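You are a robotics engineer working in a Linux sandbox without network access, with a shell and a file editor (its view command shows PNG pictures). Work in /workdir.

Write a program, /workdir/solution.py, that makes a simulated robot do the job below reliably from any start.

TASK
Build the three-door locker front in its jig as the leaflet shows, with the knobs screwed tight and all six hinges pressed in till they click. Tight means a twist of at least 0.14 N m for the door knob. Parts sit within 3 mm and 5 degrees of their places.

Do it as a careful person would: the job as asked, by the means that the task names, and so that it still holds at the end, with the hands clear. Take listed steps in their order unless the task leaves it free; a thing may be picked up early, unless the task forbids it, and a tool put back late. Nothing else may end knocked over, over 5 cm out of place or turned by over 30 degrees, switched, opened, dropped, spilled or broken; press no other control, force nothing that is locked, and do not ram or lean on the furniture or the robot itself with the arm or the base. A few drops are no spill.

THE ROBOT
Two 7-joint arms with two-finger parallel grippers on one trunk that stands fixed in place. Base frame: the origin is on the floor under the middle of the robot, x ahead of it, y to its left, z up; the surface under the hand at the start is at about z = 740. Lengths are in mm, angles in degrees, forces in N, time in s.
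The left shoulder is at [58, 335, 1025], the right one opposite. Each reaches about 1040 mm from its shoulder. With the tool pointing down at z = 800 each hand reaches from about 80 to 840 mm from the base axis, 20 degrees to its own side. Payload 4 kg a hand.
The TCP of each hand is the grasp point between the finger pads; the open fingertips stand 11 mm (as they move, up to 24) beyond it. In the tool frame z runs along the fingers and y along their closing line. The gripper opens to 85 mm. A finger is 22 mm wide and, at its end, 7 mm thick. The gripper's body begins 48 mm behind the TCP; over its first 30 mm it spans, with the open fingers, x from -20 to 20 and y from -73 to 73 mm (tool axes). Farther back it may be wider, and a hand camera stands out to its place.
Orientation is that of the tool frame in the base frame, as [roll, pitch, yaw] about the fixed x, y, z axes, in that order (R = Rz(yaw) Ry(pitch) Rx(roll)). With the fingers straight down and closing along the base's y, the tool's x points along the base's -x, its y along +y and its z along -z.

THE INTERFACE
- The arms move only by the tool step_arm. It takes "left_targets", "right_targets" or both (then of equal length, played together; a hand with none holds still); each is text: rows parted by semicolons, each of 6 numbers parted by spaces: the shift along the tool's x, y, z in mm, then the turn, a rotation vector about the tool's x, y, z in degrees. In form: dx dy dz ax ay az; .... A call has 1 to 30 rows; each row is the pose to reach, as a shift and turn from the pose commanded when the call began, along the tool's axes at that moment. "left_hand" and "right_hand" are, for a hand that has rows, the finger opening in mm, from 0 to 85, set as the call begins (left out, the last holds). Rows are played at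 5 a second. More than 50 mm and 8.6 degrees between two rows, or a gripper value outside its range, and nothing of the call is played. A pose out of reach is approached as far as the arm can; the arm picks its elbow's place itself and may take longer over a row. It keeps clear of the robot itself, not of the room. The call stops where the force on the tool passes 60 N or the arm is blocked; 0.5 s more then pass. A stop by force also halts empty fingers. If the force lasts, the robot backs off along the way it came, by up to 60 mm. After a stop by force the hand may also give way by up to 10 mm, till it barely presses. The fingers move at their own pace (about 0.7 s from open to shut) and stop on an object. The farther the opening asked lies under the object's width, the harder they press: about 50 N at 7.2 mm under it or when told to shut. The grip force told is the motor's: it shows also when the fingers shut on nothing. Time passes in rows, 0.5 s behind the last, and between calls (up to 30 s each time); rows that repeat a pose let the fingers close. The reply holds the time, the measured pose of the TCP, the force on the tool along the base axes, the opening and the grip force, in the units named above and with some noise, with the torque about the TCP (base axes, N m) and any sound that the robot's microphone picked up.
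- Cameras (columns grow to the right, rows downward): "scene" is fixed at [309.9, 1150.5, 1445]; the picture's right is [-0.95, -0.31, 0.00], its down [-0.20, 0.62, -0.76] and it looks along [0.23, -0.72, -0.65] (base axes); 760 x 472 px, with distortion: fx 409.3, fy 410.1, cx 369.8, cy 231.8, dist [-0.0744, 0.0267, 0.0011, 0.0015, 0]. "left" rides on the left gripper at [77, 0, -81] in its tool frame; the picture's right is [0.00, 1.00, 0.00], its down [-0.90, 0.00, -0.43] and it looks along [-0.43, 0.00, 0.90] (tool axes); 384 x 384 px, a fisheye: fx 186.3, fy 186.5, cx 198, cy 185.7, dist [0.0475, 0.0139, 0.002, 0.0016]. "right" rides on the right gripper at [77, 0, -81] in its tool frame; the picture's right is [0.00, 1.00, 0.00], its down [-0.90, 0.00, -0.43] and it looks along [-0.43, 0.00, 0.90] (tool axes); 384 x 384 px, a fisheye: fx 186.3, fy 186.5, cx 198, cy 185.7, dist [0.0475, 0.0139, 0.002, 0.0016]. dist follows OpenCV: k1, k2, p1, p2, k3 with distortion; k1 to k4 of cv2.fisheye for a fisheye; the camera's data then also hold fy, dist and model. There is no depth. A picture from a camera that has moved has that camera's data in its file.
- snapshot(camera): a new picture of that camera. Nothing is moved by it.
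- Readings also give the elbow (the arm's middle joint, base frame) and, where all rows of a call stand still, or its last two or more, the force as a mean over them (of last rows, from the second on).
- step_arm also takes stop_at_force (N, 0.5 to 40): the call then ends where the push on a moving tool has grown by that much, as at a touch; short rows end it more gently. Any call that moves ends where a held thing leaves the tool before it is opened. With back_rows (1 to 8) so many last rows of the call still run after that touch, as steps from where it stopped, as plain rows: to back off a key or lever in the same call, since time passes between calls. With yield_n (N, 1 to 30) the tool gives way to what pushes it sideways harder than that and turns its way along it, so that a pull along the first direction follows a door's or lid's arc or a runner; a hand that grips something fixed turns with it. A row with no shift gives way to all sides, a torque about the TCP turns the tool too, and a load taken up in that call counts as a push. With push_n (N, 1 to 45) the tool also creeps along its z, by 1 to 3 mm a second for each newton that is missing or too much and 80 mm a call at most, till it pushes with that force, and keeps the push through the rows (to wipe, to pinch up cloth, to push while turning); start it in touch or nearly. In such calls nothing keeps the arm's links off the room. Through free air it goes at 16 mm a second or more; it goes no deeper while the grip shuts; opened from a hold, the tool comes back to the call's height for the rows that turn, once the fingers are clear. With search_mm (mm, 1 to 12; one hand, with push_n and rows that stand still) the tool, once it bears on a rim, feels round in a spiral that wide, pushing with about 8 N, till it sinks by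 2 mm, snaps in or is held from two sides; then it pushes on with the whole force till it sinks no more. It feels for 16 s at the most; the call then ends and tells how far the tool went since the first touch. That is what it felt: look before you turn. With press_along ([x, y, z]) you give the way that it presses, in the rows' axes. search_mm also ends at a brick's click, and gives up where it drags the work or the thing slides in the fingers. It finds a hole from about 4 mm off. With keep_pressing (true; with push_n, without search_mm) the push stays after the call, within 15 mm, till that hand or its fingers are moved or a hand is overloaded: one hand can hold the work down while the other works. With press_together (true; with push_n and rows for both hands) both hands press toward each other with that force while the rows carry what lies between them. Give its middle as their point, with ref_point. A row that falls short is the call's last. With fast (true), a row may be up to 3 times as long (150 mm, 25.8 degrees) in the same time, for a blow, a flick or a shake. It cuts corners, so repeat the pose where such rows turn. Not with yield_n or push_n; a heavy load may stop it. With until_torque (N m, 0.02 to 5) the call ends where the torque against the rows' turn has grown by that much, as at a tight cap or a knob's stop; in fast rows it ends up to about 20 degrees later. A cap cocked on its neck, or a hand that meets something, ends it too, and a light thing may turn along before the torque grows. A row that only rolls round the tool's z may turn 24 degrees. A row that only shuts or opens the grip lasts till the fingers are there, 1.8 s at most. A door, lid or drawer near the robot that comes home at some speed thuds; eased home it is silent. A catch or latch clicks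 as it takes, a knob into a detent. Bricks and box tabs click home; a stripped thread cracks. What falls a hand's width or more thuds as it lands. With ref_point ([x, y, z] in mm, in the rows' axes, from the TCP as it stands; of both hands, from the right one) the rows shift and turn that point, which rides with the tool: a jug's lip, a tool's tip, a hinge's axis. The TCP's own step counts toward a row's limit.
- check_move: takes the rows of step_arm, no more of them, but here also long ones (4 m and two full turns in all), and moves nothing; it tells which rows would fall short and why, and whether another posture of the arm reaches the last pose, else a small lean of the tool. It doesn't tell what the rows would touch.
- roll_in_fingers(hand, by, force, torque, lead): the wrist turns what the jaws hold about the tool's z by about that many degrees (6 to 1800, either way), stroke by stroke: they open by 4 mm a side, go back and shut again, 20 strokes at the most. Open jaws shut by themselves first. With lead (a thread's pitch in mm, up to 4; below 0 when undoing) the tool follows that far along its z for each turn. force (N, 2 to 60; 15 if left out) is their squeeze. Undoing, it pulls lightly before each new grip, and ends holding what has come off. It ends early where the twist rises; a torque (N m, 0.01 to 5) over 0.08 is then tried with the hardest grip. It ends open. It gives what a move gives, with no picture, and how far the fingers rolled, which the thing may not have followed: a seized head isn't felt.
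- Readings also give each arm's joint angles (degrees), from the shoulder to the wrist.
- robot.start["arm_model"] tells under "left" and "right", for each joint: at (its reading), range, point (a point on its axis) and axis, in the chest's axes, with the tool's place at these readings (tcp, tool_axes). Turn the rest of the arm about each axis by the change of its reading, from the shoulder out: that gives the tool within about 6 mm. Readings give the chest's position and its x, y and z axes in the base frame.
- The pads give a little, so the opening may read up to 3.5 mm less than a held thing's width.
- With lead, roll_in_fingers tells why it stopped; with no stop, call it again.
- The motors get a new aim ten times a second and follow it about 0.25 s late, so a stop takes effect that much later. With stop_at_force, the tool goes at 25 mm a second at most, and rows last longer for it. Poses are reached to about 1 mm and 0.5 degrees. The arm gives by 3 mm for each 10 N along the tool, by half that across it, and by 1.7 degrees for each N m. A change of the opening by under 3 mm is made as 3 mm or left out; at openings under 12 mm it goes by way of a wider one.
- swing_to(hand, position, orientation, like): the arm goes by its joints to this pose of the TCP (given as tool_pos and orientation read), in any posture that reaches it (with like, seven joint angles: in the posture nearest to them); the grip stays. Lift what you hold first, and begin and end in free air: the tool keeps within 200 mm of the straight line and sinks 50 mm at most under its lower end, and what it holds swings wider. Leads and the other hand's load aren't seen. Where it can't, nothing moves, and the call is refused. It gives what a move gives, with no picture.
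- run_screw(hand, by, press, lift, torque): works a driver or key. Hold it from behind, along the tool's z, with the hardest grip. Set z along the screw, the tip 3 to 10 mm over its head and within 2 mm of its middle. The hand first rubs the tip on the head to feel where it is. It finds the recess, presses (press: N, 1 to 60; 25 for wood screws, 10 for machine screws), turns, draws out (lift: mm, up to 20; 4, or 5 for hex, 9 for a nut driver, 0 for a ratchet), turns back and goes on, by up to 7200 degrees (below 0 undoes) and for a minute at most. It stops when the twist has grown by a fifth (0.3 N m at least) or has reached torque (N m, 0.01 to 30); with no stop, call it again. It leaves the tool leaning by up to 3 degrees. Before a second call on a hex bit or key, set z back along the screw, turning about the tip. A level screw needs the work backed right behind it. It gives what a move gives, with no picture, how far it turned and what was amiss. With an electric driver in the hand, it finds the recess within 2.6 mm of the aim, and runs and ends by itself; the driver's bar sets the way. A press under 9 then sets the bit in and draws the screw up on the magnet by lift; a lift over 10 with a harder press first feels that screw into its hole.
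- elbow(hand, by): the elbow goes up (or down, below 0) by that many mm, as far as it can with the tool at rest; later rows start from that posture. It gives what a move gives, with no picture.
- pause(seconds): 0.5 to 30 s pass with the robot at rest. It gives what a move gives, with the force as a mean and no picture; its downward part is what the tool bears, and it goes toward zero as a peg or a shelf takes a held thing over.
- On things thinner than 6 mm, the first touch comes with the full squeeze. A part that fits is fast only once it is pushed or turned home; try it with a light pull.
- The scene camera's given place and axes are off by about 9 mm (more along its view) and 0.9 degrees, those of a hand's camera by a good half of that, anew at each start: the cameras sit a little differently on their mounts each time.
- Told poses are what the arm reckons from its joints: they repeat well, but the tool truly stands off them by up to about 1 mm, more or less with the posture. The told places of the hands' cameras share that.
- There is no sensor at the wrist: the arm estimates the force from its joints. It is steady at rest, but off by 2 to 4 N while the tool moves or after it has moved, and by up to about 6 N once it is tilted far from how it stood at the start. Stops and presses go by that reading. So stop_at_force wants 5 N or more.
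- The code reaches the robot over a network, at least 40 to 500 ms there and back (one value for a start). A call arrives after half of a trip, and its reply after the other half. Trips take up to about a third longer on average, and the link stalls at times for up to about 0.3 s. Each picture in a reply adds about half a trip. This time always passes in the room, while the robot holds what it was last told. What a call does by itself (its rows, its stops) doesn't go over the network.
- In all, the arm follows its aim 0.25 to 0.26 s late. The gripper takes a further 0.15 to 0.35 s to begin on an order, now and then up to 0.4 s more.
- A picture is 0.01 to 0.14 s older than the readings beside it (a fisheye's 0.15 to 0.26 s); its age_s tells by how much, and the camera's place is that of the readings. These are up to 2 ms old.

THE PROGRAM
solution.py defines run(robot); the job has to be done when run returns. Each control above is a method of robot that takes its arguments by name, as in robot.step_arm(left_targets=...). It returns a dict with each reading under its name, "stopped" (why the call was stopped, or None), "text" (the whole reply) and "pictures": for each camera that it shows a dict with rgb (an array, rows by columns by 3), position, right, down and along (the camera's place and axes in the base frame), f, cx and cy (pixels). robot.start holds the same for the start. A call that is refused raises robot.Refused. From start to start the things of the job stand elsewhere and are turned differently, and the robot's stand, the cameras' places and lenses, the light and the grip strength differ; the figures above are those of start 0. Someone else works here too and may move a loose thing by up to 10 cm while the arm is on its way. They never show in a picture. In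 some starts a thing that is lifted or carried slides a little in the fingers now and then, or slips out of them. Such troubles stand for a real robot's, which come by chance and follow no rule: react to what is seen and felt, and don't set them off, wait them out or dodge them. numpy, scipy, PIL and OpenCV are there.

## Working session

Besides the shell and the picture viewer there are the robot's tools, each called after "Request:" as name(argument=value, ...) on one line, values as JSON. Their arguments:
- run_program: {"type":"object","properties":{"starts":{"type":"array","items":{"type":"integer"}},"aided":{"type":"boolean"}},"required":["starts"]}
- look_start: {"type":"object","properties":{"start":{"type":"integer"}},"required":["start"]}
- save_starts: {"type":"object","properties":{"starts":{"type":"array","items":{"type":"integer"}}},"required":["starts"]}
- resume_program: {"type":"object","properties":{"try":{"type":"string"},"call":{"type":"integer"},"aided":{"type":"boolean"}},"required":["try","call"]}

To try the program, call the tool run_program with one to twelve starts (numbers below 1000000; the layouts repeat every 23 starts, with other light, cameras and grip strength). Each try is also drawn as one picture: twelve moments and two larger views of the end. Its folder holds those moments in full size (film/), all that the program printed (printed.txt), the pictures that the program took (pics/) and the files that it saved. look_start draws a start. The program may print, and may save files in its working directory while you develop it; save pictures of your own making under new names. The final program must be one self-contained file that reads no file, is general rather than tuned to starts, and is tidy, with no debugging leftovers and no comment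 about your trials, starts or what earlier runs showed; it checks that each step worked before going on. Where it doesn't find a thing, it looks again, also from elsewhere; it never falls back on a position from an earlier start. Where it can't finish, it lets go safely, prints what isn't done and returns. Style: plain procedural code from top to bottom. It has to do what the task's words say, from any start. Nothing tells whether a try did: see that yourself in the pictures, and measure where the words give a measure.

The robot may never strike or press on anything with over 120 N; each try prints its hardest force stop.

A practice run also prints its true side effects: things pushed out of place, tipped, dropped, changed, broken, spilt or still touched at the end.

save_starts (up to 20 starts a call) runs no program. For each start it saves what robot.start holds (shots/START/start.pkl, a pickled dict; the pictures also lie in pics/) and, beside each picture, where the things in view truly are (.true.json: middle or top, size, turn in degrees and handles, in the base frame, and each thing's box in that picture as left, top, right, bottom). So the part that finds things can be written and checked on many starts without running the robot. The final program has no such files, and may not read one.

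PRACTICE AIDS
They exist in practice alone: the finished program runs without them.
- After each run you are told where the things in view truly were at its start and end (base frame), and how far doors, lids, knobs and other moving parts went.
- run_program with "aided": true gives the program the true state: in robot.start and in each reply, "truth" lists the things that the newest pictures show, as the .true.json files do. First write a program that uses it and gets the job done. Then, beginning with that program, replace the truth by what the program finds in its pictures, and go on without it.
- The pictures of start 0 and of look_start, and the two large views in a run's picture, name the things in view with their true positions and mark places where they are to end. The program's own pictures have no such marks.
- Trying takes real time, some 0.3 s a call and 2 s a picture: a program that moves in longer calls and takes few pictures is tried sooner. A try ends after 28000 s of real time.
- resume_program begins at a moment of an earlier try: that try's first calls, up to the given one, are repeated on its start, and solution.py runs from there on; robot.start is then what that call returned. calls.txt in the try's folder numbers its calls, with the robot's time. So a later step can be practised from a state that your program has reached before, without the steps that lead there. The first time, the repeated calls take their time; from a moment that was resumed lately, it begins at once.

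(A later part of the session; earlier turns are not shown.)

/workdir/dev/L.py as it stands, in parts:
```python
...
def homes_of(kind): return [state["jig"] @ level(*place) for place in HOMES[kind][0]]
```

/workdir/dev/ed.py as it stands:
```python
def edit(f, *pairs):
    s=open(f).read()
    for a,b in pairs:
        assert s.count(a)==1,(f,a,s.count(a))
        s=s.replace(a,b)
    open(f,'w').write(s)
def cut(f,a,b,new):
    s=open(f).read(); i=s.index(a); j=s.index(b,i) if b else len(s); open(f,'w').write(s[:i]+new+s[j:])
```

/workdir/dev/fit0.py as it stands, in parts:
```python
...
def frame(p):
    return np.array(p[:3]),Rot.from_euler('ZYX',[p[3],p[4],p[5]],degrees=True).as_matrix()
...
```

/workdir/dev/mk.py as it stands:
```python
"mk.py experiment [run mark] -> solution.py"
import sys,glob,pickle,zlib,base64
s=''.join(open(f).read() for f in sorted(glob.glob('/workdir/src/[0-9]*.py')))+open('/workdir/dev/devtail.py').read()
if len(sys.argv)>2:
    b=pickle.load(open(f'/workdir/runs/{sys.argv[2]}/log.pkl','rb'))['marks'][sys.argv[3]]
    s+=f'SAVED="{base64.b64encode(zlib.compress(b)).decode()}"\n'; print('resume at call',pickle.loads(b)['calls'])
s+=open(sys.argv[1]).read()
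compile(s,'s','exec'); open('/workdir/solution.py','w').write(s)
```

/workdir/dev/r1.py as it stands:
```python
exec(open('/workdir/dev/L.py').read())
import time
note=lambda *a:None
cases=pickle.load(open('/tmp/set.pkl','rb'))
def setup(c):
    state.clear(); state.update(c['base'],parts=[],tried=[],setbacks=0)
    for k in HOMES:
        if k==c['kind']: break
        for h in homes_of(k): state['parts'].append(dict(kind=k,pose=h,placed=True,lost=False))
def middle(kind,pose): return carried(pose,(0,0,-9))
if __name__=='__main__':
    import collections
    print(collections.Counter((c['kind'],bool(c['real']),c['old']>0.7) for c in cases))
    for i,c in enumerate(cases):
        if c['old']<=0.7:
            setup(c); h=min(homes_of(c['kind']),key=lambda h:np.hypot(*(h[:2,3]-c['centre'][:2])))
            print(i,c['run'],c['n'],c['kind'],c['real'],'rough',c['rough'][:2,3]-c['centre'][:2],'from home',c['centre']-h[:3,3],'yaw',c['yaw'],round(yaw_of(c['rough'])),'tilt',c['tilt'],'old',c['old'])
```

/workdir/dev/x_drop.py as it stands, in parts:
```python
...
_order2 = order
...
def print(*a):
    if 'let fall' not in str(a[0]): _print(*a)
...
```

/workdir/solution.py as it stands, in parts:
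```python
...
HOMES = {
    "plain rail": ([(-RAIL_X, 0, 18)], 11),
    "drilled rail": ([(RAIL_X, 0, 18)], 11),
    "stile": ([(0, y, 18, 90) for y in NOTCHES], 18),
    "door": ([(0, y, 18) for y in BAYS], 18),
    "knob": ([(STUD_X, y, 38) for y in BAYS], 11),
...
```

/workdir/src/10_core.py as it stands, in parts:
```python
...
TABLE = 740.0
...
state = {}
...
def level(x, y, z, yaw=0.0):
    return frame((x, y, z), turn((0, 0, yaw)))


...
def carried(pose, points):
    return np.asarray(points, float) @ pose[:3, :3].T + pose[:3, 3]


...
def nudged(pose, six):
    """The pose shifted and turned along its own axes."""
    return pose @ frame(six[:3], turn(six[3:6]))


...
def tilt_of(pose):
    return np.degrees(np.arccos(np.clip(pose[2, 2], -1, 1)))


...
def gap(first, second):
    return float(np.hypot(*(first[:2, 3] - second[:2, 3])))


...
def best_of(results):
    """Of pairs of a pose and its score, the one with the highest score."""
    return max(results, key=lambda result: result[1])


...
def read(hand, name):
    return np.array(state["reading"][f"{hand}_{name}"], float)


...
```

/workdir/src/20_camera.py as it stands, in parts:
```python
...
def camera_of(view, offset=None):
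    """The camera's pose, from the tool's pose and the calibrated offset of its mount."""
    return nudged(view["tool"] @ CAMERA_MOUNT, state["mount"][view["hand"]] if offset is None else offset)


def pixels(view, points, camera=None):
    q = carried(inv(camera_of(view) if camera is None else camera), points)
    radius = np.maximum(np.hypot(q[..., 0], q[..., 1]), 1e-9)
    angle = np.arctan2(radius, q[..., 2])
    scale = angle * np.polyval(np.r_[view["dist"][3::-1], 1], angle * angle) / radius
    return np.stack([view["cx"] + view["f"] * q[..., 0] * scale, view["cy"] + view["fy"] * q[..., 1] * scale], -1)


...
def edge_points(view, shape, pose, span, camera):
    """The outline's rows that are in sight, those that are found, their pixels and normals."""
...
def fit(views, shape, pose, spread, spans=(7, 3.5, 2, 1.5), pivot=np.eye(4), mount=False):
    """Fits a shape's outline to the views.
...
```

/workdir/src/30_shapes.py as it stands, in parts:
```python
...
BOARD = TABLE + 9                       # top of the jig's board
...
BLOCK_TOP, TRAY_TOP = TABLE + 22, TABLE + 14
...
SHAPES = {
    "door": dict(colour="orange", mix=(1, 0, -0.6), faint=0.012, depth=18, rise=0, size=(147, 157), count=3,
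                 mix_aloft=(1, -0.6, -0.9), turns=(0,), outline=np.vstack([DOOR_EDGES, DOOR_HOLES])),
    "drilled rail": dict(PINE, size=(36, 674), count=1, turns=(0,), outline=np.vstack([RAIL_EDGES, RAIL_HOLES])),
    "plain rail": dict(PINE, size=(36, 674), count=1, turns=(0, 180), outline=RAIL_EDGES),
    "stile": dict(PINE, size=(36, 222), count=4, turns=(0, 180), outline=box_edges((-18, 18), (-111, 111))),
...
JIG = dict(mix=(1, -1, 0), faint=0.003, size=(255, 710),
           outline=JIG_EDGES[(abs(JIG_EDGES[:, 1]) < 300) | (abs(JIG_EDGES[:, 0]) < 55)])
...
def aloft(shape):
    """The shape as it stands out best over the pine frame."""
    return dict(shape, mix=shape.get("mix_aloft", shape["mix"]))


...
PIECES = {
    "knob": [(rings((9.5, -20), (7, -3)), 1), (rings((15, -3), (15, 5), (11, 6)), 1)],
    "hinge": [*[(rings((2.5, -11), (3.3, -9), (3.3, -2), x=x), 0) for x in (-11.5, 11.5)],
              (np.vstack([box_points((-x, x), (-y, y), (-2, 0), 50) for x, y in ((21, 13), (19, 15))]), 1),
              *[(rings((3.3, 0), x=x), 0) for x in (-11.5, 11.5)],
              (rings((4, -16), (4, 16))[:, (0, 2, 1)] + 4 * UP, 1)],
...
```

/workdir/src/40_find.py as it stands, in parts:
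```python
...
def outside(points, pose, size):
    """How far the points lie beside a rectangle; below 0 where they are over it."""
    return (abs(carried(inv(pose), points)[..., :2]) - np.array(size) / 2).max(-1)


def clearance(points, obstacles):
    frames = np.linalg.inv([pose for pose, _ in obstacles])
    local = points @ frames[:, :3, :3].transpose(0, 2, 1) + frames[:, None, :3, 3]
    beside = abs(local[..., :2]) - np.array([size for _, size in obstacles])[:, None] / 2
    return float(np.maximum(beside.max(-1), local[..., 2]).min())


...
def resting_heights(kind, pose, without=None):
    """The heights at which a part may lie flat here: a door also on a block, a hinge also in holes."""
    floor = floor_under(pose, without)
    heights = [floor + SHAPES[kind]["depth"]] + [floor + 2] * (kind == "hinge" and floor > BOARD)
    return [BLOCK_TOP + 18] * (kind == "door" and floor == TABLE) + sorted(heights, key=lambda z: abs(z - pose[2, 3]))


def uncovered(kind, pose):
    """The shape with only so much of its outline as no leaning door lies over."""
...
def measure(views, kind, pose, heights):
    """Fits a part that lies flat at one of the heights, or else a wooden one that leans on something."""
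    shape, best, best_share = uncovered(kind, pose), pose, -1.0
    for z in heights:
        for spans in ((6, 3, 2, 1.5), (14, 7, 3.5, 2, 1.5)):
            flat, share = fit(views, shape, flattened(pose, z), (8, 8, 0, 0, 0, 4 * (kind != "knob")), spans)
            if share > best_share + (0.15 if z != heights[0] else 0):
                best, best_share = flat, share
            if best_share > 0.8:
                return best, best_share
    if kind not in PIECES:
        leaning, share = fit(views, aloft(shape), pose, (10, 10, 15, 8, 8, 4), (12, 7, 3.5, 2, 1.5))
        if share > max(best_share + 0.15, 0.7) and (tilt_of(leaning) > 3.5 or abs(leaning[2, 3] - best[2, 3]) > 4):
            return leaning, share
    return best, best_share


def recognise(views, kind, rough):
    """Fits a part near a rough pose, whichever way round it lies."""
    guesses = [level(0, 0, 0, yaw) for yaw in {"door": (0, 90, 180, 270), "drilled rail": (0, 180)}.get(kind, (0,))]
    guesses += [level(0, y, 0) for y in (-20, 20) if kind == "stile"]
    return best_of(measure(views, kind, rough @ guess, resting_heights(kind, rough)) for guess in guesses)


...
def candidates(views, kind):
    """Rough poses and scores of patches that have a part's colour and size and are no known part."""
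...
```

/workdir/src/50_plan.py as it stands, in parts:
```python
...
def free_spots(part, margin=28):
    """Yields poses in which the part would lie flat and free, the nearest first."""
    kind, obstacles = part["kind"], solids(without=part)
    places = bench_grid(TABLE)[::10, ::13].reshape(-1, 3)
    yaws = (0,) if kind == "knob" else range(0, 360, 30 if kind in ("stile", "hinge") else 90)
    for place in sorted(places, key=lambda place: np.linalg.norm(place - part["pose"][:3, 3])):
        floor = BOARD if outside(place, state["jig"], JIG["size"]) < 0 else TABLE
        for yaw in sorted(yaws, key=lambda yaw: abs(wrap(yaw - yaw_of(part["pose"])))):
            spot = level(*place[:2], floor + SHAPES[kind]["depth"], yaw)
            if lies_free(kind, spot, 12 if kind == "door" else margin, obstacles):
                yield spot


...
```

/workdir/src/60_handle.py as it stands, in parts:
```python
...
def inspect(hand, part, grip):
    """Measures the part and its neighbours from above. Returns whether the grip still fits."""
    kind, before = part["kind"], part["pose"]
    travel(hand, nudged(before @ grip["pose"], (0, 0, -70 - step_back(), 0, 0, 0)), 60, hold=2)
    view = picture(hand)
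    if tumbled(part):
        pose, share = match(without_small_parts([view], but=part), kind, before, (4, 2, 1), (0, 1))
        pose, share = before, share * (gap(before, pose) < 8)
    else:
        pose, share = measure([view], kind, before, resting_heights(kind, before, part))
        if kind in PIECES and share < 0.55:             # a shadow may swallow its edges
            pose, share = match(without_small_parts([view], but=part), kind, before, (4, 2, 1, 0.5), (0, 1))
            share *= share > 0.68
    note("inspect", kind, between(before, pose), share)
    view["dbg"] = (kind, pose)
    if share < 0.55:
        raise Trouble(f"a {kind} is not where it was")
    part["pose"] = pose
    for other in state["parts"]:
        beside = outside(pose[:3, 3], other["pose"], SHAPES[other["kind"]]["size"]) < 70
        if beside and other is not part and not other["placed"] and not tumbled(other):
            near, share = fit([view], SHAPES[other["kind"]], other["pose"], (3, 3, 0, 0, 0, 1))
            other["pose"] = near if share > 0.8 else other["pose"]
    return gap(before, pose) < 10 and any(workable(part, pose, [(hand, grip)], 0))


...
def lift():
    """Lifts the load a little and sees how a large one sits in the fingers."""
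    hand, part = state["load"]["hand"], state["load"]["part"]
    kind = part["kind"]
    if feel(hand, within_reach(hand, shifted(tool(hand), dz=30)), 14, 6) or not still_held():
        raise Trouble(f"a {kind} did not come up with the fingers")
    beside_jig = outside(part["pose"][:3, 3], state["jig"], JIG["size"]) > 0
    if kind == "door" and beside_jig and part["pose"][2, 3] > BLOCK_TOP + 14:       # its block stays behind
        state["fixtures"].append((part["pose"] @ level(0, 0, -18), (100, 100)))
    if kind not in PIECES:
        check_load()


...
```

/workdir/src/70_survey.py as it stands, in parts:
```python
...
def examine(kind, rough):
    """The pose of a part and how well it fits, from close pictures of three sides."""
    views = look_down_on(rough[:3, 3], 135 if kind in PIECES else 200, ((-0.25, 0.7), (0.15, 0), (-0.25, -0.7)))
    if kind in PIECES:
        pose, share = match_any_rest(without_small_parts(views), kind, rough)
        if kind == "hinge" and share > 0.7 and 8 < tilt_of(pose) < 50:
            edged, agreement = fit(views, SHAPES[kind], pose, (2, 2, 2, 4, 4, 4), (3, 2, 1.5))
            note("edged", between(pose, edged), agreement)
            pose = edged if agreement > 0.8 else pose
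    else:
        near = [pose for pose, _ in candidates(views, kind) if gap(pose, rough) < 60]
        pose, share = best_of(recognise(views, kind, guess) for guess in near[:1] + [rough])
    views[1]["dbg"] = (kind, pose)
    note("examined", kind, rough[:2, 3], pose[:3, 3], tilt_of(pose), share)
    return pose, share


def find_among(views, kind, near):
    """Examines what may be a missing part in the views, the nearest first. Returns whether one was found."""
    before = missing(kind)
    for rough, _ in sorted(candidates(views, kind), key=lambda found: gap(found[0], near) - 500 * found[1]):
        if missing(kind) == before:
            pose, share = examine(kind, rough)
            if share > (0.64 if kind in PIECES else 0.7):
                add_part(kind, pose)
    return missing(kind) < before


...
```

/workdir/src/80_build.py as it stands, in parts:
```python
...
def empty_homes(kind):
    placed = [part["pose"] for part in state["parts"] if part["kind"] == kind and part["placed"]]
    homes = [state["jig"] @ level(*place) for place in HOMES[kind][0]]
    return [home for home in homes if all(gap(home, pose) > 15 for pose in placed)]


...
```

View /workdir/m.png

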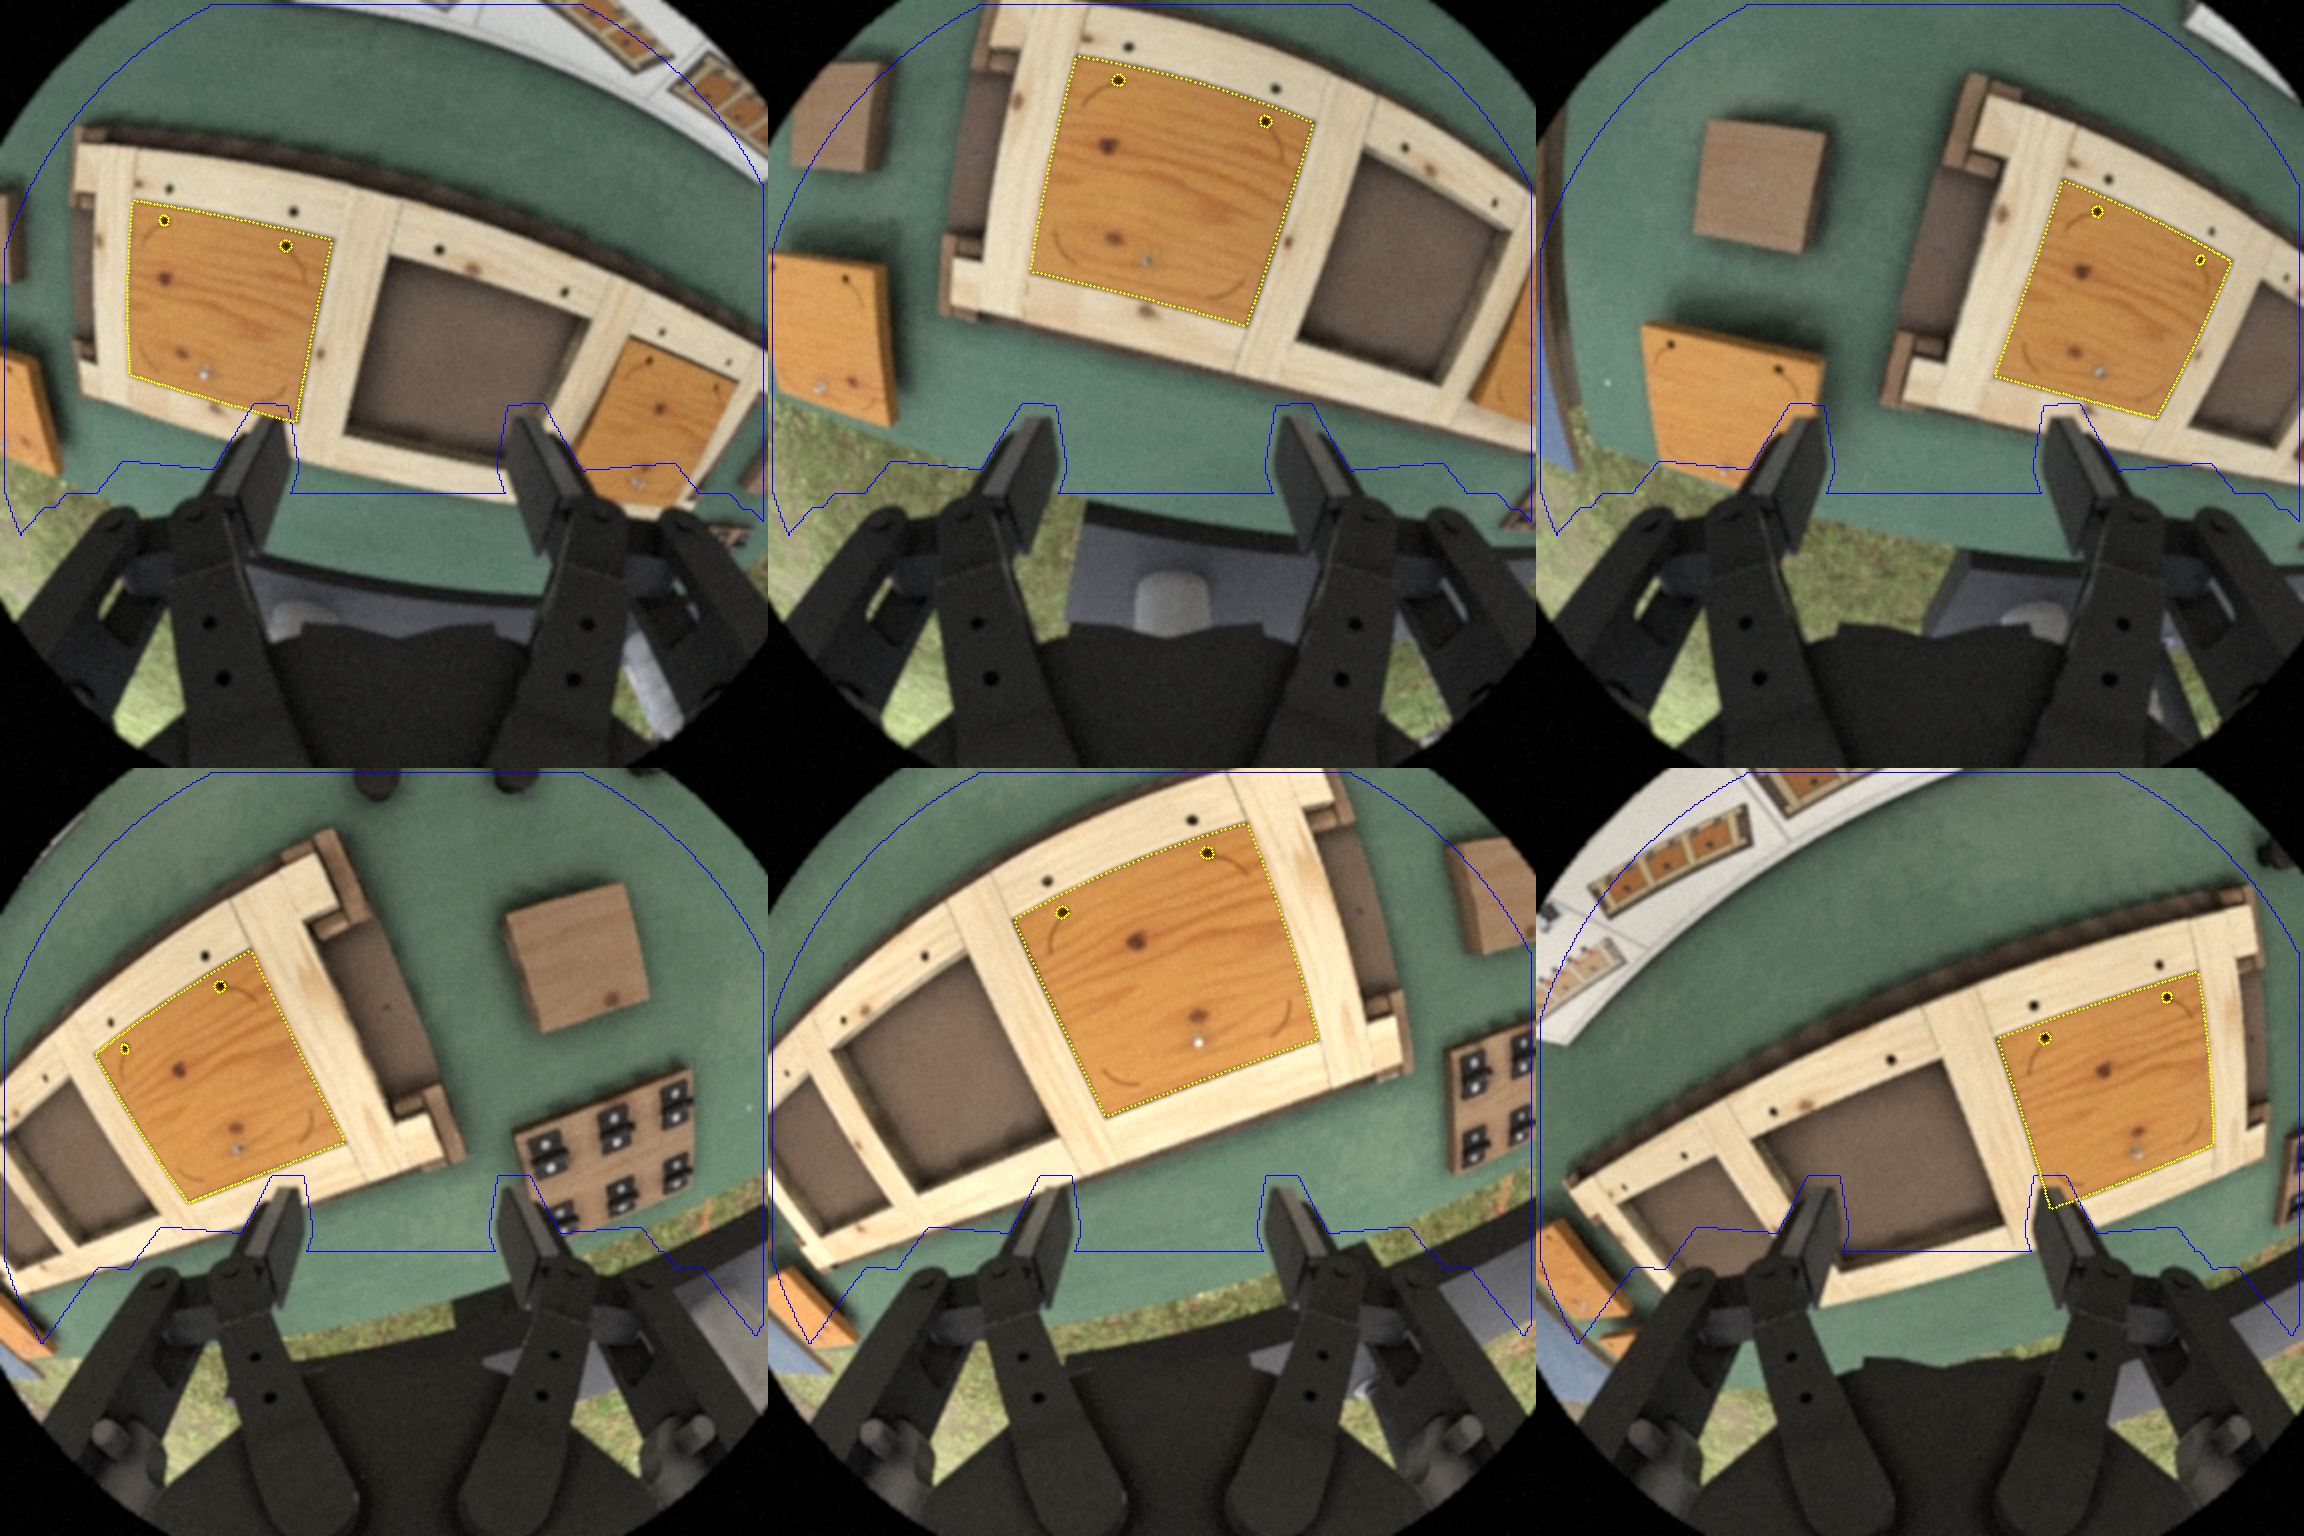

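```bash
cd /workdir; cat > dev/r2.py <<'EOF'
exec(open('/workdir/dev/r1.py').read().split("if __name__")[0])
ims=[]
S=SHAPES['door']
mixes=[(1,0,-0.6),(1,0,-0.9),(1,0,-1.2),(1,0,-1.5),(1,-0.3,-0.9),(1,-0.6,-0.9),(0.3,0.7,-1.4)]
for i in (23,26,29,94,96,146,148):
    c=cases[i]; setup(c); h=min(homes_of(c['kind']),key=lambda h:np.hypot(*(h[:2,3]-c['centre'][:2])))
    print(i,[round(fit(c['views'],dict(S,mix=m),h,(8,8,0,0,0,4),(6,3,2,1.5))[1],2) for m in mixes],[round(fit(c['views'],dict(S,mix=m),h,(8,8,5,3,3,4),(6,3,2,1.5))[1],2) for m in mixes])
    for m in (mixes[0],mixes[5]):
        sh=dict(S,mix=m); p=fit(c['views'],sh,h,(8,8,0,0,0,4),(6,3,2,1.5))[0]; out=[]
        for v in c['views']:
            ins,rows,at,nm=edge_points(v,sh,p,1.5,camera_of(v)); e=((pixels(v,carried(p,rows[:,:3]))-at)*nm).sum(1)
            out.append(' '.join(f"{(ins[:,7]==g).sum()}/{(rows[:,7]==g).sum()}({np.median(e[rows[:,7]==g]):.1f})" for g in (0,1,2)))
        print('    ',out)
EOF
python3 dev/r2.py 2>/dev/null
```

```text
23 [0.7, 0.73, 0.66, 0.75, 0.67, 0.31, 0.73] [0.86, 0.86, 0.79, 0.72, 0.75, 0.41, 0.68]
     ['104/103(0.7) 49/17(-0.6) 24/24(0.3)', '104/104(0.6) 98/98(0.6) 24/24(0.0)', '51/0(nan) 85/85(0.6) 24/24(0.0)']
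     ['104/58(-0.8) 49/37(-0.4) 24/13(0.1)', '104/50(-0.7) 98/56(-0.1) 24/19(0.1)', '52/1(-0.3) 85/34(-0.3) 24/17(0.4)']
26 [0.55, 0.55, 0.6, 0.73, 0.64, 0.46, 0.72] [0.85, 0.85, 0.9, 0.73, 0.88, 0.38, 0.75]
     ['104/55(0.7) 49/0(nan) 24/22(0.1)', '104/104(0.7) 98/98(0.7) 24/24(0.2)', '42/1(0.7) 49/12(0.6) 24/23(0.1)']
     ['104/52(-0.3) 49/11(0.3) 24/9(0.2)', '104/57(-0.2) 98/89(-0.1) 24/14(0.0)', '44/1(0.0) 49/48(-0.2) 24/13(0.1)']
29 [0.61, 0.66, 0.68, 0.79, 0.7, 0.68, 0.77] [0.83, 0.86, 0.91, 0.89, 0.87, 0.69, 0.85]
     ['102/98(0.8) 49/0(nan) 24/22(0.1)', '104/104(0.6) 98/95(0.6) 24/24(-0.1)', '44/0(nan) 49/27(0.6) 24/21(0.2)']
     ['104/75(-0.1) 49/4(0.4) 24/17(0.2)', '104/94(-0.2) 98/98(-0.1) 24/24(0.4)', '44/3(0.4) 49/34(-0.4) 24/22(0.5)']
94 [0.4, 0.44, 0.59, 0.62, 0.6, 0.36, 0.46] [0.69, 0.71, 0.73, 0.58, 0.74, 0.33, 0.43]
     ['39/2(0.6) 49/1(-0.1) 24/20(0.3)', '104/102(0.8) 98/70(0.9) 24/24(0.2)', '104/63(0.7) 49/0(nan) 24/24(0.2)']
     ['39/7(-0.1) 49/21(-0.4) 24/14(0.1)', '104/57(-0.5) 98/42(-0.6) 24/14(0.1)', '104/24(-0.6) 49/9(-0.3) 24/18(-0.0)']
96 [0.5, 0.51, 0.61, 0.64, 0.64, 0.46, 0.52] [0.86, 0.9, 0.86, 0.67, 0.83, 0.39, 0.52]
     ['91/60(0.8) 49/1(0.6) 24/21(0.2)', '104/104(0.8) 98/97(0.8) 24/24(0.0)', '38/0(nan) 49/1(0.8) 24/22(0.3)']
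     ['91/46(-0.4) 49/21(-0.1) 24/19(0.2)', '104/59(-0.5) 98/55(-0.7) 24/22(-0.0)', '39/3(-0.2) 49/31(-0.2) 24/17(0.2)']
146 [0.46, 0.49, 0.55, 0.64, 0.59, 0.38, 0.55] [0.78, 0.79, 0.79, 0.71, 0.83, 0.35, 0.58]
     ['104/70(0.6) 49/0(nan) 24/18(0.2)', '104/103(0.8) 98/97(0.8) 24/23(0.2)', '44/2(0.7) 49/5(0.7) 24/22(0.2)']
     ['104/36(-0.3) 49/5(-0.0) 24/16(0.4)', '104/54(-0.2) 98/60(-0.1) 24/20(0.1)', '43/2(0.0) 49/35(-0.2) 24/15(0.3)']
148 [0.47, 0.5, 0.55, 0.67, 0.61, 0.42, 0.55] [0.72, 0.75, 0.81, 0.62, 0.82, 0.44, 0.54]
     ['44/1(0.7) 49/0(nan) 24/18(0.2)', '104/102(0.7) 98/90(0.9) 24/24(0.1)', '104/80(0.7) 49/0(nan) 24/21(0.1)']
     ['43/14(0.1) 49/7(-0.4) 24/13(-0.0)', '104/82(-0.1) 98/46(-0.5) 24/20(0.3)', '104/75(-0.2) 49/30(-0.3) 24/14(0.2)']
```

```bash
cd /workdir; cp -r src dev/src_030; cd src; cat > /tmp/e.py <<'EOF'
exec(open('/workdir/dev/ed.py').read())
edit('40_find.py',
('''    if kind not in PIECES:
        leaning, share = fit(views, aloft(shape), pose, (10, 10, 15, 8, 8, 4), (12, 7, 3.5, 2, 1.5))
        if share > max(best_share + 0.15, 0.7) and (tilt_of(leaning) > 3.5 or abs(leaning[2, 3] - best[2, 3]) > 4):
            return leaning, share
    return best, best_share
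''','''    if kind in PIECES:
        return best, best_share
    fits = [fit(views, aloft(shape), pose, (10, 10, 15, 8, 8, 4), (12, 7, 3.5, 2, 1.5))]
    for roll in (0, 14, -14) if on_jig(pose) else ():                       # it may hang in its seat by one edge
        fits.append(fit(views, shape, nudged(best, (0, 0, abs(roll) / 3, 0, roll, 0)), (6, 6, 8, 6, 6, 3)))
    leaning, share = best_of(fits)
    if tilt_of(leaning) > 3.5 or abs(leaning[2, 3] - best[2, 3]) > 4:
        return (leaning, share) if share > max(best_share + 0.15, 0.7) else (best, best_share)
    return best, max(best_share, share * (gap(leaning, best) < 3))
'''),
('''    guesses += [level(0, y, 0) for y in (-20, 20) if kind == "stile"]
''','''    guesses += [level(0, y, 0) for y in (-20, 20) + (-40, 40) * on_jig(rough) if kind == "stile"]
'''),
('''def clearance(points, obstacles):''','''def on_jig(pose):
    return bool(outside(pose[:3, 3], state["jig"], JIG["size"]) < 0)


def clearance(points, obstacles):'''))
edit('70_survey.py',
('''        near = [pose for pose, _ in candidates(views, kind) if gap(pose, rough) < 60]
        pose, share = best_of(recognise(views, kind, guess) for guess in near[:1] + [rough])
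''','''        near = [pose for pose, _ in candidates(views, kind) if gap(pose, rough) < 60]
        homes = [home for home in empty_homes(kind) if gap(home, rough) < 50]
        pose, share = best_of(recognise(views, kind, guess) for guess in near[:1] + [rough] + homes)
'''))
EOF
python3 /tmp/e.py; cd ..; cat > dev/r3.py <<'EOF'
exec(open('/workdir/dev/r1.py').read().split("if __name__")[0])
sel=[i for i,c in enumerate(cases) if eval(sys.argv[1])]
for i in sel:
    c=cases[i]; setup(c)
    look_down_on=lambda *a:c['views']
    t=time.time(); pose,share=examine(c['kind'],c['rough'])
    m=middle(c['kind'],pose)-c['centre']+(0,0,5.5*(c['kind']=='door'))
    print(i,c['run'],c['kind'],c['real'],'old',c['old'],'new %.2f'%share,'err',m,'tilt %.0f/%.0f'%(tilt_of(pose),c['tilt']),'%.1fs'%(time.time()-t),'' if (share>0.7)==c['real'] and (not c['real'] or abs(m).max()<3.5 and abs(tilt_of(pose)-c['tilt'])<5) else '<<<<',flush=True)
EOF
(python3 dev/r3.py "c['old']<=0.7 and i%2==0" > /tmp/a.txt 2>&1 &  python3 dev/r3.py "c['old']<=0.7 and i%2==1" > /tmp/b.txt 2>&1; wait); sort -n /tmp/a.txt /tmp/b.txt
```

```text
0 0 plain rail True old 0.36 new 0.91 err [-0.64  1.59 -0.92] tilt 13/13 4.3s 
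1 0 plain rail True old 0.5 new 0.97 err [-0.83  1.46 -0.54] tilt 14/13 3.2s 
2 12 plain rail True old 0.39 new 0.92 err [0.36 0.61 0.  ] tilt 0/0 3.5s 
5 12 stile True old 0.47 new 0.97 err [ 0.76  0.51 -0.57] tilt 17/18 7.7s 
6 12 stile True old 0.44 new 0.98 err [1.22 0.29 0.09] tilt 17/18 9.5s 
7 12 stile False old 0.09 new 0.11 err [ 141.99 -155.72    0.  ] tilt 0/0 1.5s 
8 12 stile False old 0.08 new 0.11 err [ 155.3  -175.14    0.  ] tilt 0/0 1.5s 
12 12 stile False old 0.18 new 0.17 err [292.33 -70.5   -9.  ] tilt 0/0 1.4s 
13 12 stile False old 0.09 new 0.08 err [375.93 -32.62  -9.  ] tilt 0/0 1.2s 
14 5 plain rail True old 0.43 new 0.99 err [-0.52 -0.54  0.  ] tilt 0/0 2.4s 
17 5 stile True old 0.24 new 0.96 err [-0.19 -0.43  0.  ] tilt 0/0 4.0s 
19 5 stile True old 0.24 new 0.88 err [-0.13 -0.98  0.  ] tilt 0/0 6.0s 
20 5 stile True old 0.25 new 0.91 err [-0.2  -0.69  0.  ] tilt 0/0 3.2s 
21 5 stile True old 0.23 new 0.91 err [ 0.31 -0.57  0.  ] tilt 0/0 3.0s 
22 5 stile True old 0.26 new 0.93 err [ 0.1  -0.54  0.  ] tilt 0/0 3.4s 
23 5 door True old 0.7 new 0.86 err [-0.02 -1.14 -0.5 ] tilt 0/0 6.2s 
26 5 door True old 0.56 new 0.85 err [-0.04 -0.32  0.5 ] tilt 0/0 6.6s 
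27 5 door True old 0.56 new 0.85 err [ 0.   -0.34  0.5 ] tilt 0/0 6.1s 
29 5 door True old 0.61 new 0.84 err [ 0.12  0.19 -0.5 ] tilt 0/0 8.1s 
30 5 door True old 0.59 new 0.81 err [ 0.01  0.22 -0.5 ] tilt 0/0 6.5s 
31 6 plain rail True old 0.42 new 0.98 err [-0.55  0.46 -0.74] tilt 13/13 4.4s 
34 6 stile True old 0.21 new 0.97 err [-0.52 -0.17 -0.08] tilt 6/6 4.4s 
42 17 plain rail True old 0.45 new 0.98 err [-0.04 -0.29  0.29] tilt 7/8 3.2s 
44 17 drilled rail True old 0.46 new 0.88 err [-0.17 -0.11  0.  ] tilt 0/0 4.4s 
46 17 stile True old 0.43 new 0.96 err [-0.62  0.03  0.  ] tilt 0/0 3.4s 
47 17 stile True old 0.52 new 0.97 err [-0.45  0.06  0.  ] tilt 0/0 4.2s 
48 17 stile False old 0.27 new 0.29 err [127.42  61.53   0.  ] tilt 0/0 1.1s 
50 17 stile True old 0.44 new 0.97 err [-0.15  0.19  0.  ] tilt 0/0 4.8s 
62 17 stile True old 0.68 new 0.98 err [ 0.17  0.17 -4.  ] tilt 0/3 4.9s <<<<
74 17 stile True old 0.33 new 0.99 err [-0.27  0.41  0.64] tilt 15/17 6.5s 
75 17 stile True old 0.32 new 0.99 err [-0.5   0.57  0.45] tilt 16/17 6.2s 
77 17 stile False old 0.23 new 0.22 err [-50.6  -18.56 -10.  ] tilt 0/17 2.4s 
78 17 stile True old 0.43 new 0.99 err [-0.65 -0.55  0.23] tilt 17/17 6.9s 
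79 9 drilled rail True old 0.37 new 0.89 err [-0.11 -0.04  0.  ] tilt 0/0 2.7s 
81 9 stile True old 0.19 new 0.92 err [-0.39 -0.08  0.89] tilt 14/16 4.7s 
82 9 stile True old 0.24 new 0.91 err [-0.49  0.18  0.41] tilt 14/16 4.3s 
83 9 stile False old 0.19 new 0.20 err [179.09 -48.62   0.  ] tilt 0/0 1.0s 
86 9 stile True old 0.4 new 0.89 err [ 0.19 -0.23  0.  ] tilt 0/0 3.5s 
87 9 stile True old 0.4 new 0.85 err [ 0.11 -0.11  0.  ] tilt 0/0 3.4s 
88 9 stile False old 0.2 new 0.17 err [ 53.69 181.43   0.  ] tilt 0/0 1.0s 
89 9 stile True old 0.27 new 0.95 err [-0.23 -0.32 -0.71] tilt 10/12 6.3s 
90 9 stile True old 0.28 new 0.97 err [-0.16 -0.17 -0.75] tilt 12/12 6.4s 
94 9 door True old 0.4 new 0.71 err [ 0.67 -0.27 -0.5 ] tilt 0/0 7.3s 
95 9 door True old 0.46 new 0.74 err [ 0.86 -0.6  -0.5 ] tilt 0/0 6.0s 
96 9 door True old 0.5 new 0.87 err [-0.36 -0.3  -0.5 ] tilt 0/0 8.2s 
97 9 door True old 0.52 new 0.80 err [-0.2  -0.32 -0.5 ] tilt 0/0 5.8s 
117 21 stile True old 0.3 new 0.97 err [-0.09  0.52  0.  ] tilt 0/0 4.5s 
118 21 stile True old 0.32 new 0.96 err [-0.21  0.62  0.  ] tilt 0/0 4.9s 
119 21 stile False old 0.13 new 0.13 err [360.11  86.61 -14.  ] tilt 0/15 1.0s 
136 2 drilled rail True old 0.33 new 0.88 err [ 0.    0.29 -0.62] tilt 14/13 4.0s 
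138 2 stile True old 0.21 new 0.90 err [-0.31  0.14  0.1 ] tilt 12/13 4.3s 
146 2 door True old 0.46 new 0.78 err [ 0.57  0.54 -0.5 ] tilt 0/0 5.8s 
147 2 door True old 0.41 new 0.75 err [ 0.35  0.58 -0.5 ] tilt 0/0 6.4s 
148 2 door True old 0.47 new 0.72 err [-0.52  0.6  -0.5 ] tilt 0/0 6.1s 
149 2 door True old 0.47 new 0.68 err [-0.49  0.68 -0.5 ] tilt 0/0 6.6s <<<<
```

```bash
cd /workdir/src; cat > /tmp/e.py <<'EOF'
exec(open('/workdir/dev/ed.py').read())
edit('70_survey.py',('''            if share > (0.64 if kind in PIECES else 0.7):''','''            if share > 0.64:'''))
edit('60_handle.py',('''    else:
        pose, share = measure([view], kind, before, resting_heights(kind, before, part))
''','''    elif tilt_of(before) > 3.5 and SHAPES[kind]["colour"] == "pale":        # one picture does not tell its roll
        pose, share = fit([view], uncovered(kind, before), before, (8, 8, 3, 2, 0, 4), (6, 3, 2, 1.5))
    else:
        pose, share = measure([view], kind, before, resting_heights(kind, before, part))
'''))
edit('50_plan.py',('''        floor = BOARD if outside(place, state["jig"], JIG["size"]) < 0 else TABLE
''','''        floor = BOARD if on_jig(frame(place)) else TABLE
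'''))
edit('60_handle.py',('''    beside_jig = outside(part["pose"][:3, 3], state["jig"], JIG["size"]) > 0
    if kind == "door" and beside_jig and part["pose"][2, 3] > BLOCK_TOP + 14:       # its block stays behind
''','''    if kind == "door" and not on_jig(part["pose"]) and part["pose"][2, 3] > BLOCK_TOP + 14:     # its block stays
'''))
EOF
python3 /tmp/e.py; cd ..; (python3 dev/r3.py "c['old']>0.7 and i%2==0" > /tmp/a.txt 2>&1 &  python3 dev/r3.py "c['old']>0.7 and i%2==1" > /tmp/b.txt 2>&1; wait); sort -n /tmp/a.txt /tmp/b.txt | grep '<<<'; cat /tmp/a.txt /tmp/b.txt | wc -l; cat dev/x_drop.py; cat dev/full.py; cat dev/devtail.py
```

```text
112
QUIET = True
DROPPED = set(); TRUTH = {}
NAMES = {'hinge': 'knock-in hinge', 'knob': 'door knob', 'door': 'locker door'}
_order2 = order
def order(control, **a):
    r = _order2(control, **a)
    if r.get('truth'): TRUTH['now'] = r['truth']
    return r
_examine = examine
def examine(kind, rough):
    pose, share = _examine(kind, rough)
    try:
        T = TRUTH.get('now', []); T = T['things'] if isinstance(T, dict) else T
        T = [t for t in T if t['name'] == NAMES.get(kind, kind)]
        t = min(T, key=lambda t: np.hypot(*(np.array(t['centre'][:2]) - pose[:2, 3])))
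        note('   truth', t['centre'], t['yaw'], 'tilt', t.get('tilt'), t.get('foot_top_z'), 'mine yaw', yaw_of(pose))
    except Exception as e: note('   no truth', repr(e))
    return pose, share
_lower_into = lower_into
def lower_into(target):
    hand, kind = state['load']['hand'], state['load']['part']['kind']; key = (kind, round(target[1, 3] / 40))
    if key not in DROPPED and (kind != 'plain rail' or RNG.random() < 0.5) and (kind != 'drilled rail' or RNG.random() < 0.5):
        DROPPED.add(key); rim = HOMES[kind][1]
        far = kind in PIECES and RNG.random() < 0.25
        off = RNG.normal(size=2) * (25 if far else RNG.choice([0.7, 2.5])); up = rim + (RNG.uniform(25, 45) if far else RNG.uniform(4, 20))
        travel(hand, tool_for(shifted(target, *off), max(up, rim + 16)))
        move(hand, tool_for(shifted(target, *off), up), pace=15, hold=1)
        set_fingers(hand, state['load']['grip']['opening'])
        note('DROP', kind, off, up, target[:3, 3])
        raise Trouble(f'a {kind} was let fall')
    return _lower_into(target)
_print = print
def print(*a):
    if 'let fall' not in str(a[0]): _print(*a)
def run(robot):
    global RNG
    RNG = np.random.default_rng(int(robot.start['left_tool_pos'][0] * 10))
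    state.update(robot=robot, reading=robot.start, load=None, heard="", setbacks=0, tried=[], upset=False)
    HOMES['knob'] = (HOMES['knob'][0][RNG.integers(3):][:1], HOMES['knob'][1])
    try:
        get_to_know_the_bench(); mark('known')
        for kind in HOMES:
            try: install(kind)
            except Trouble as t:
                print('GAVE UP', t); note('GAVE UP', t); mark('gaveup' + kind)
                if kind not in PIECES: break
        let_go()
        for hand in HANDS: travel(hand, PARKING[hand])
    except Exception: print(traceback.format_exc())
    finally: dump()
QUIET = True
_run = run
def run(robot):
    try: _run(robot)
    finally: dump()


import pickle, time, traceback, base64, zlib
np.set_printoptions(suppress=True, precision=2, linewidth=200)
LOG = {'views': [], 'marks': {}, 'notes': []}
_picture = picture
def picture(hand):
    view = _picture(hand); LOG['views'].append(view); view['n'] = len(LOG['views']) - 1
    view['stack'] = [f.name for f in traceback.extract_stack()[-4:-1]]; view['t'] = state['reading']['t']
    if view['n'] > 30:
        for old in LOG['views'][:-20]:
            for k in [k for k in old if not isinstance(k, str) or k in ('maps', 'mask', 'masked')]: del old[k]
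    return view
_order = order
def order(control, **arguments):
    if control != 'check_move': state['calls'] = state.get('calls', 0) + 1
    reply = _order(control, **arguments)
    if 'left_tool_pos' in reply:
        h = arguments.get('hand') or ('left' if 'left_targets' in arguments else 'right')
        extra = [l[:200] for l in reply['text'].split('\n') if not l.startswith(('left_', 'right_', 'chest', 't:', 'left joints', 'right joints'))]
        LOG.setdefault('calls', []).append(f"{state['calls']} t{reply['t']:.0f} {traceback.extract_stack()[-5].name}/{traceback.extract_stack()[-4].name} {control[:4]} {h[0]} {read(h,'tool_pos')} {tool_angles(h,tool(h)).round()} r{np.linalg.norm(wrist_from_shoulder(h,tool(h))):.0f} J{read(h,'joint angles').round()} E{read(h,'elbow').round()} F{read(h,'wrist_force')} w{read(h,'width')} {extra or ''}")
    return reply
def plain_state():
    return {k: ({a: b for a, b in v.items() if a not in ('pictures', 'truth')} if k == 'reading' else v) for k, v in state.items() if k != 'robot'}
def mark(name):
    LOG['marks'][name] = pickle.dumps(plain_state())
QUIET = False
def note(*items):
    line = f"[{state.get('calls',0)} t{state['reading']['t']:.0f} v{len(LOG['views'])-1}] " + ' '.join(f'{v:.2f}' if isinstance(v, float) else str(v) for v in items)
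    LOG['notes'].append(line)
    if not QUIET: print(line)
def dump():
    keep = lambda w: {k: v for k, v in w.items() if isinstance(k, str) and k not in ('maps', 'mask', 'masked')}
    pickle.dump({'views': [keep(w) for w in LOG['views']], 'marks': LOG['marks'], 'state': plain_state()}, open('log.pkl', 'wb'))
    open('moves.txt', 'w').write('\n'.join(LOG.get('calls', [])) + '\n')
    open('notes.txt', 'w').write('\n'.join(LOG['notes']) + '\n')
def rep(h, tag=''):
    r = state['reading']; note(tag, r[h+'_tool_pos'], r[h+'_orientation'], 'F', r[h+'_wrist_force'], 'M', r[h+'_moment'], 'w', r[h+'_width'], [l[:400] for l in r['text'].split('\n') if not l.startswith(('left_', 'right_', 'chest', 't:', 'left joints', 'right joints'))])
def restore(robot):
    state.update(pickle.loads(zlib.decompress(base64.b64decode(SAVED)))); state.update(robot=robot); state.setdefault("tried",[])
    if 'left_tool_pos' in robot.start: state['reading'] = robot.start
_move = move
def move(hand, *goals, **k):
    try: _move(hand, *goals, **k)
    except Trouble:
        rep(hand, 'FAILED MOVE'); note(read(hand, 'joint angles'), 'goal', goals[-1][:3, 3], tool_angles(hand, goals[-1]), len(goals)); raise
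```

```bash
cd /workdir; python3 - <<'EOF'
s=open('dev/x_drop.py').read()
s=s.replace("        for kind in HOMES:\n","        for kind in list(HOMES)[:4]:\n")
s=s.replace("    r = _order2(control, **a)\n","    if state.get('calls', 0) > 1300: raise RuntimeError('too many calls')\n    r = _order2(control, **a)\n")
open('dev/x_drop2.py','w').write(s)
EOF
python3 dev/mk.py dev/x_drop2.py; tail -5 solution.py; tail -1 runs/030_start470/moves.txt | cut -c1-40; for s in 12 5 6 9 17; do tail -1 runs/031_start$s/moves.txt | cut -c1-30; done
```

```text
                if kind not in PIECES: break
        let_go()
        for hand in HANDS: travel(hand, PARKING[hand])
    except Exception: print(traceback.format_exc())
    finally: dump()
622 t1758 travel/move step r [ 419.9 -58
619 t1171 move/move step r [ 4
784 t1456 move/move step r [ 4
804 t1659 move/move step r [ 4
1543 t3633 move/move step r [ 
1639 t4246 move/move step r [ 
```

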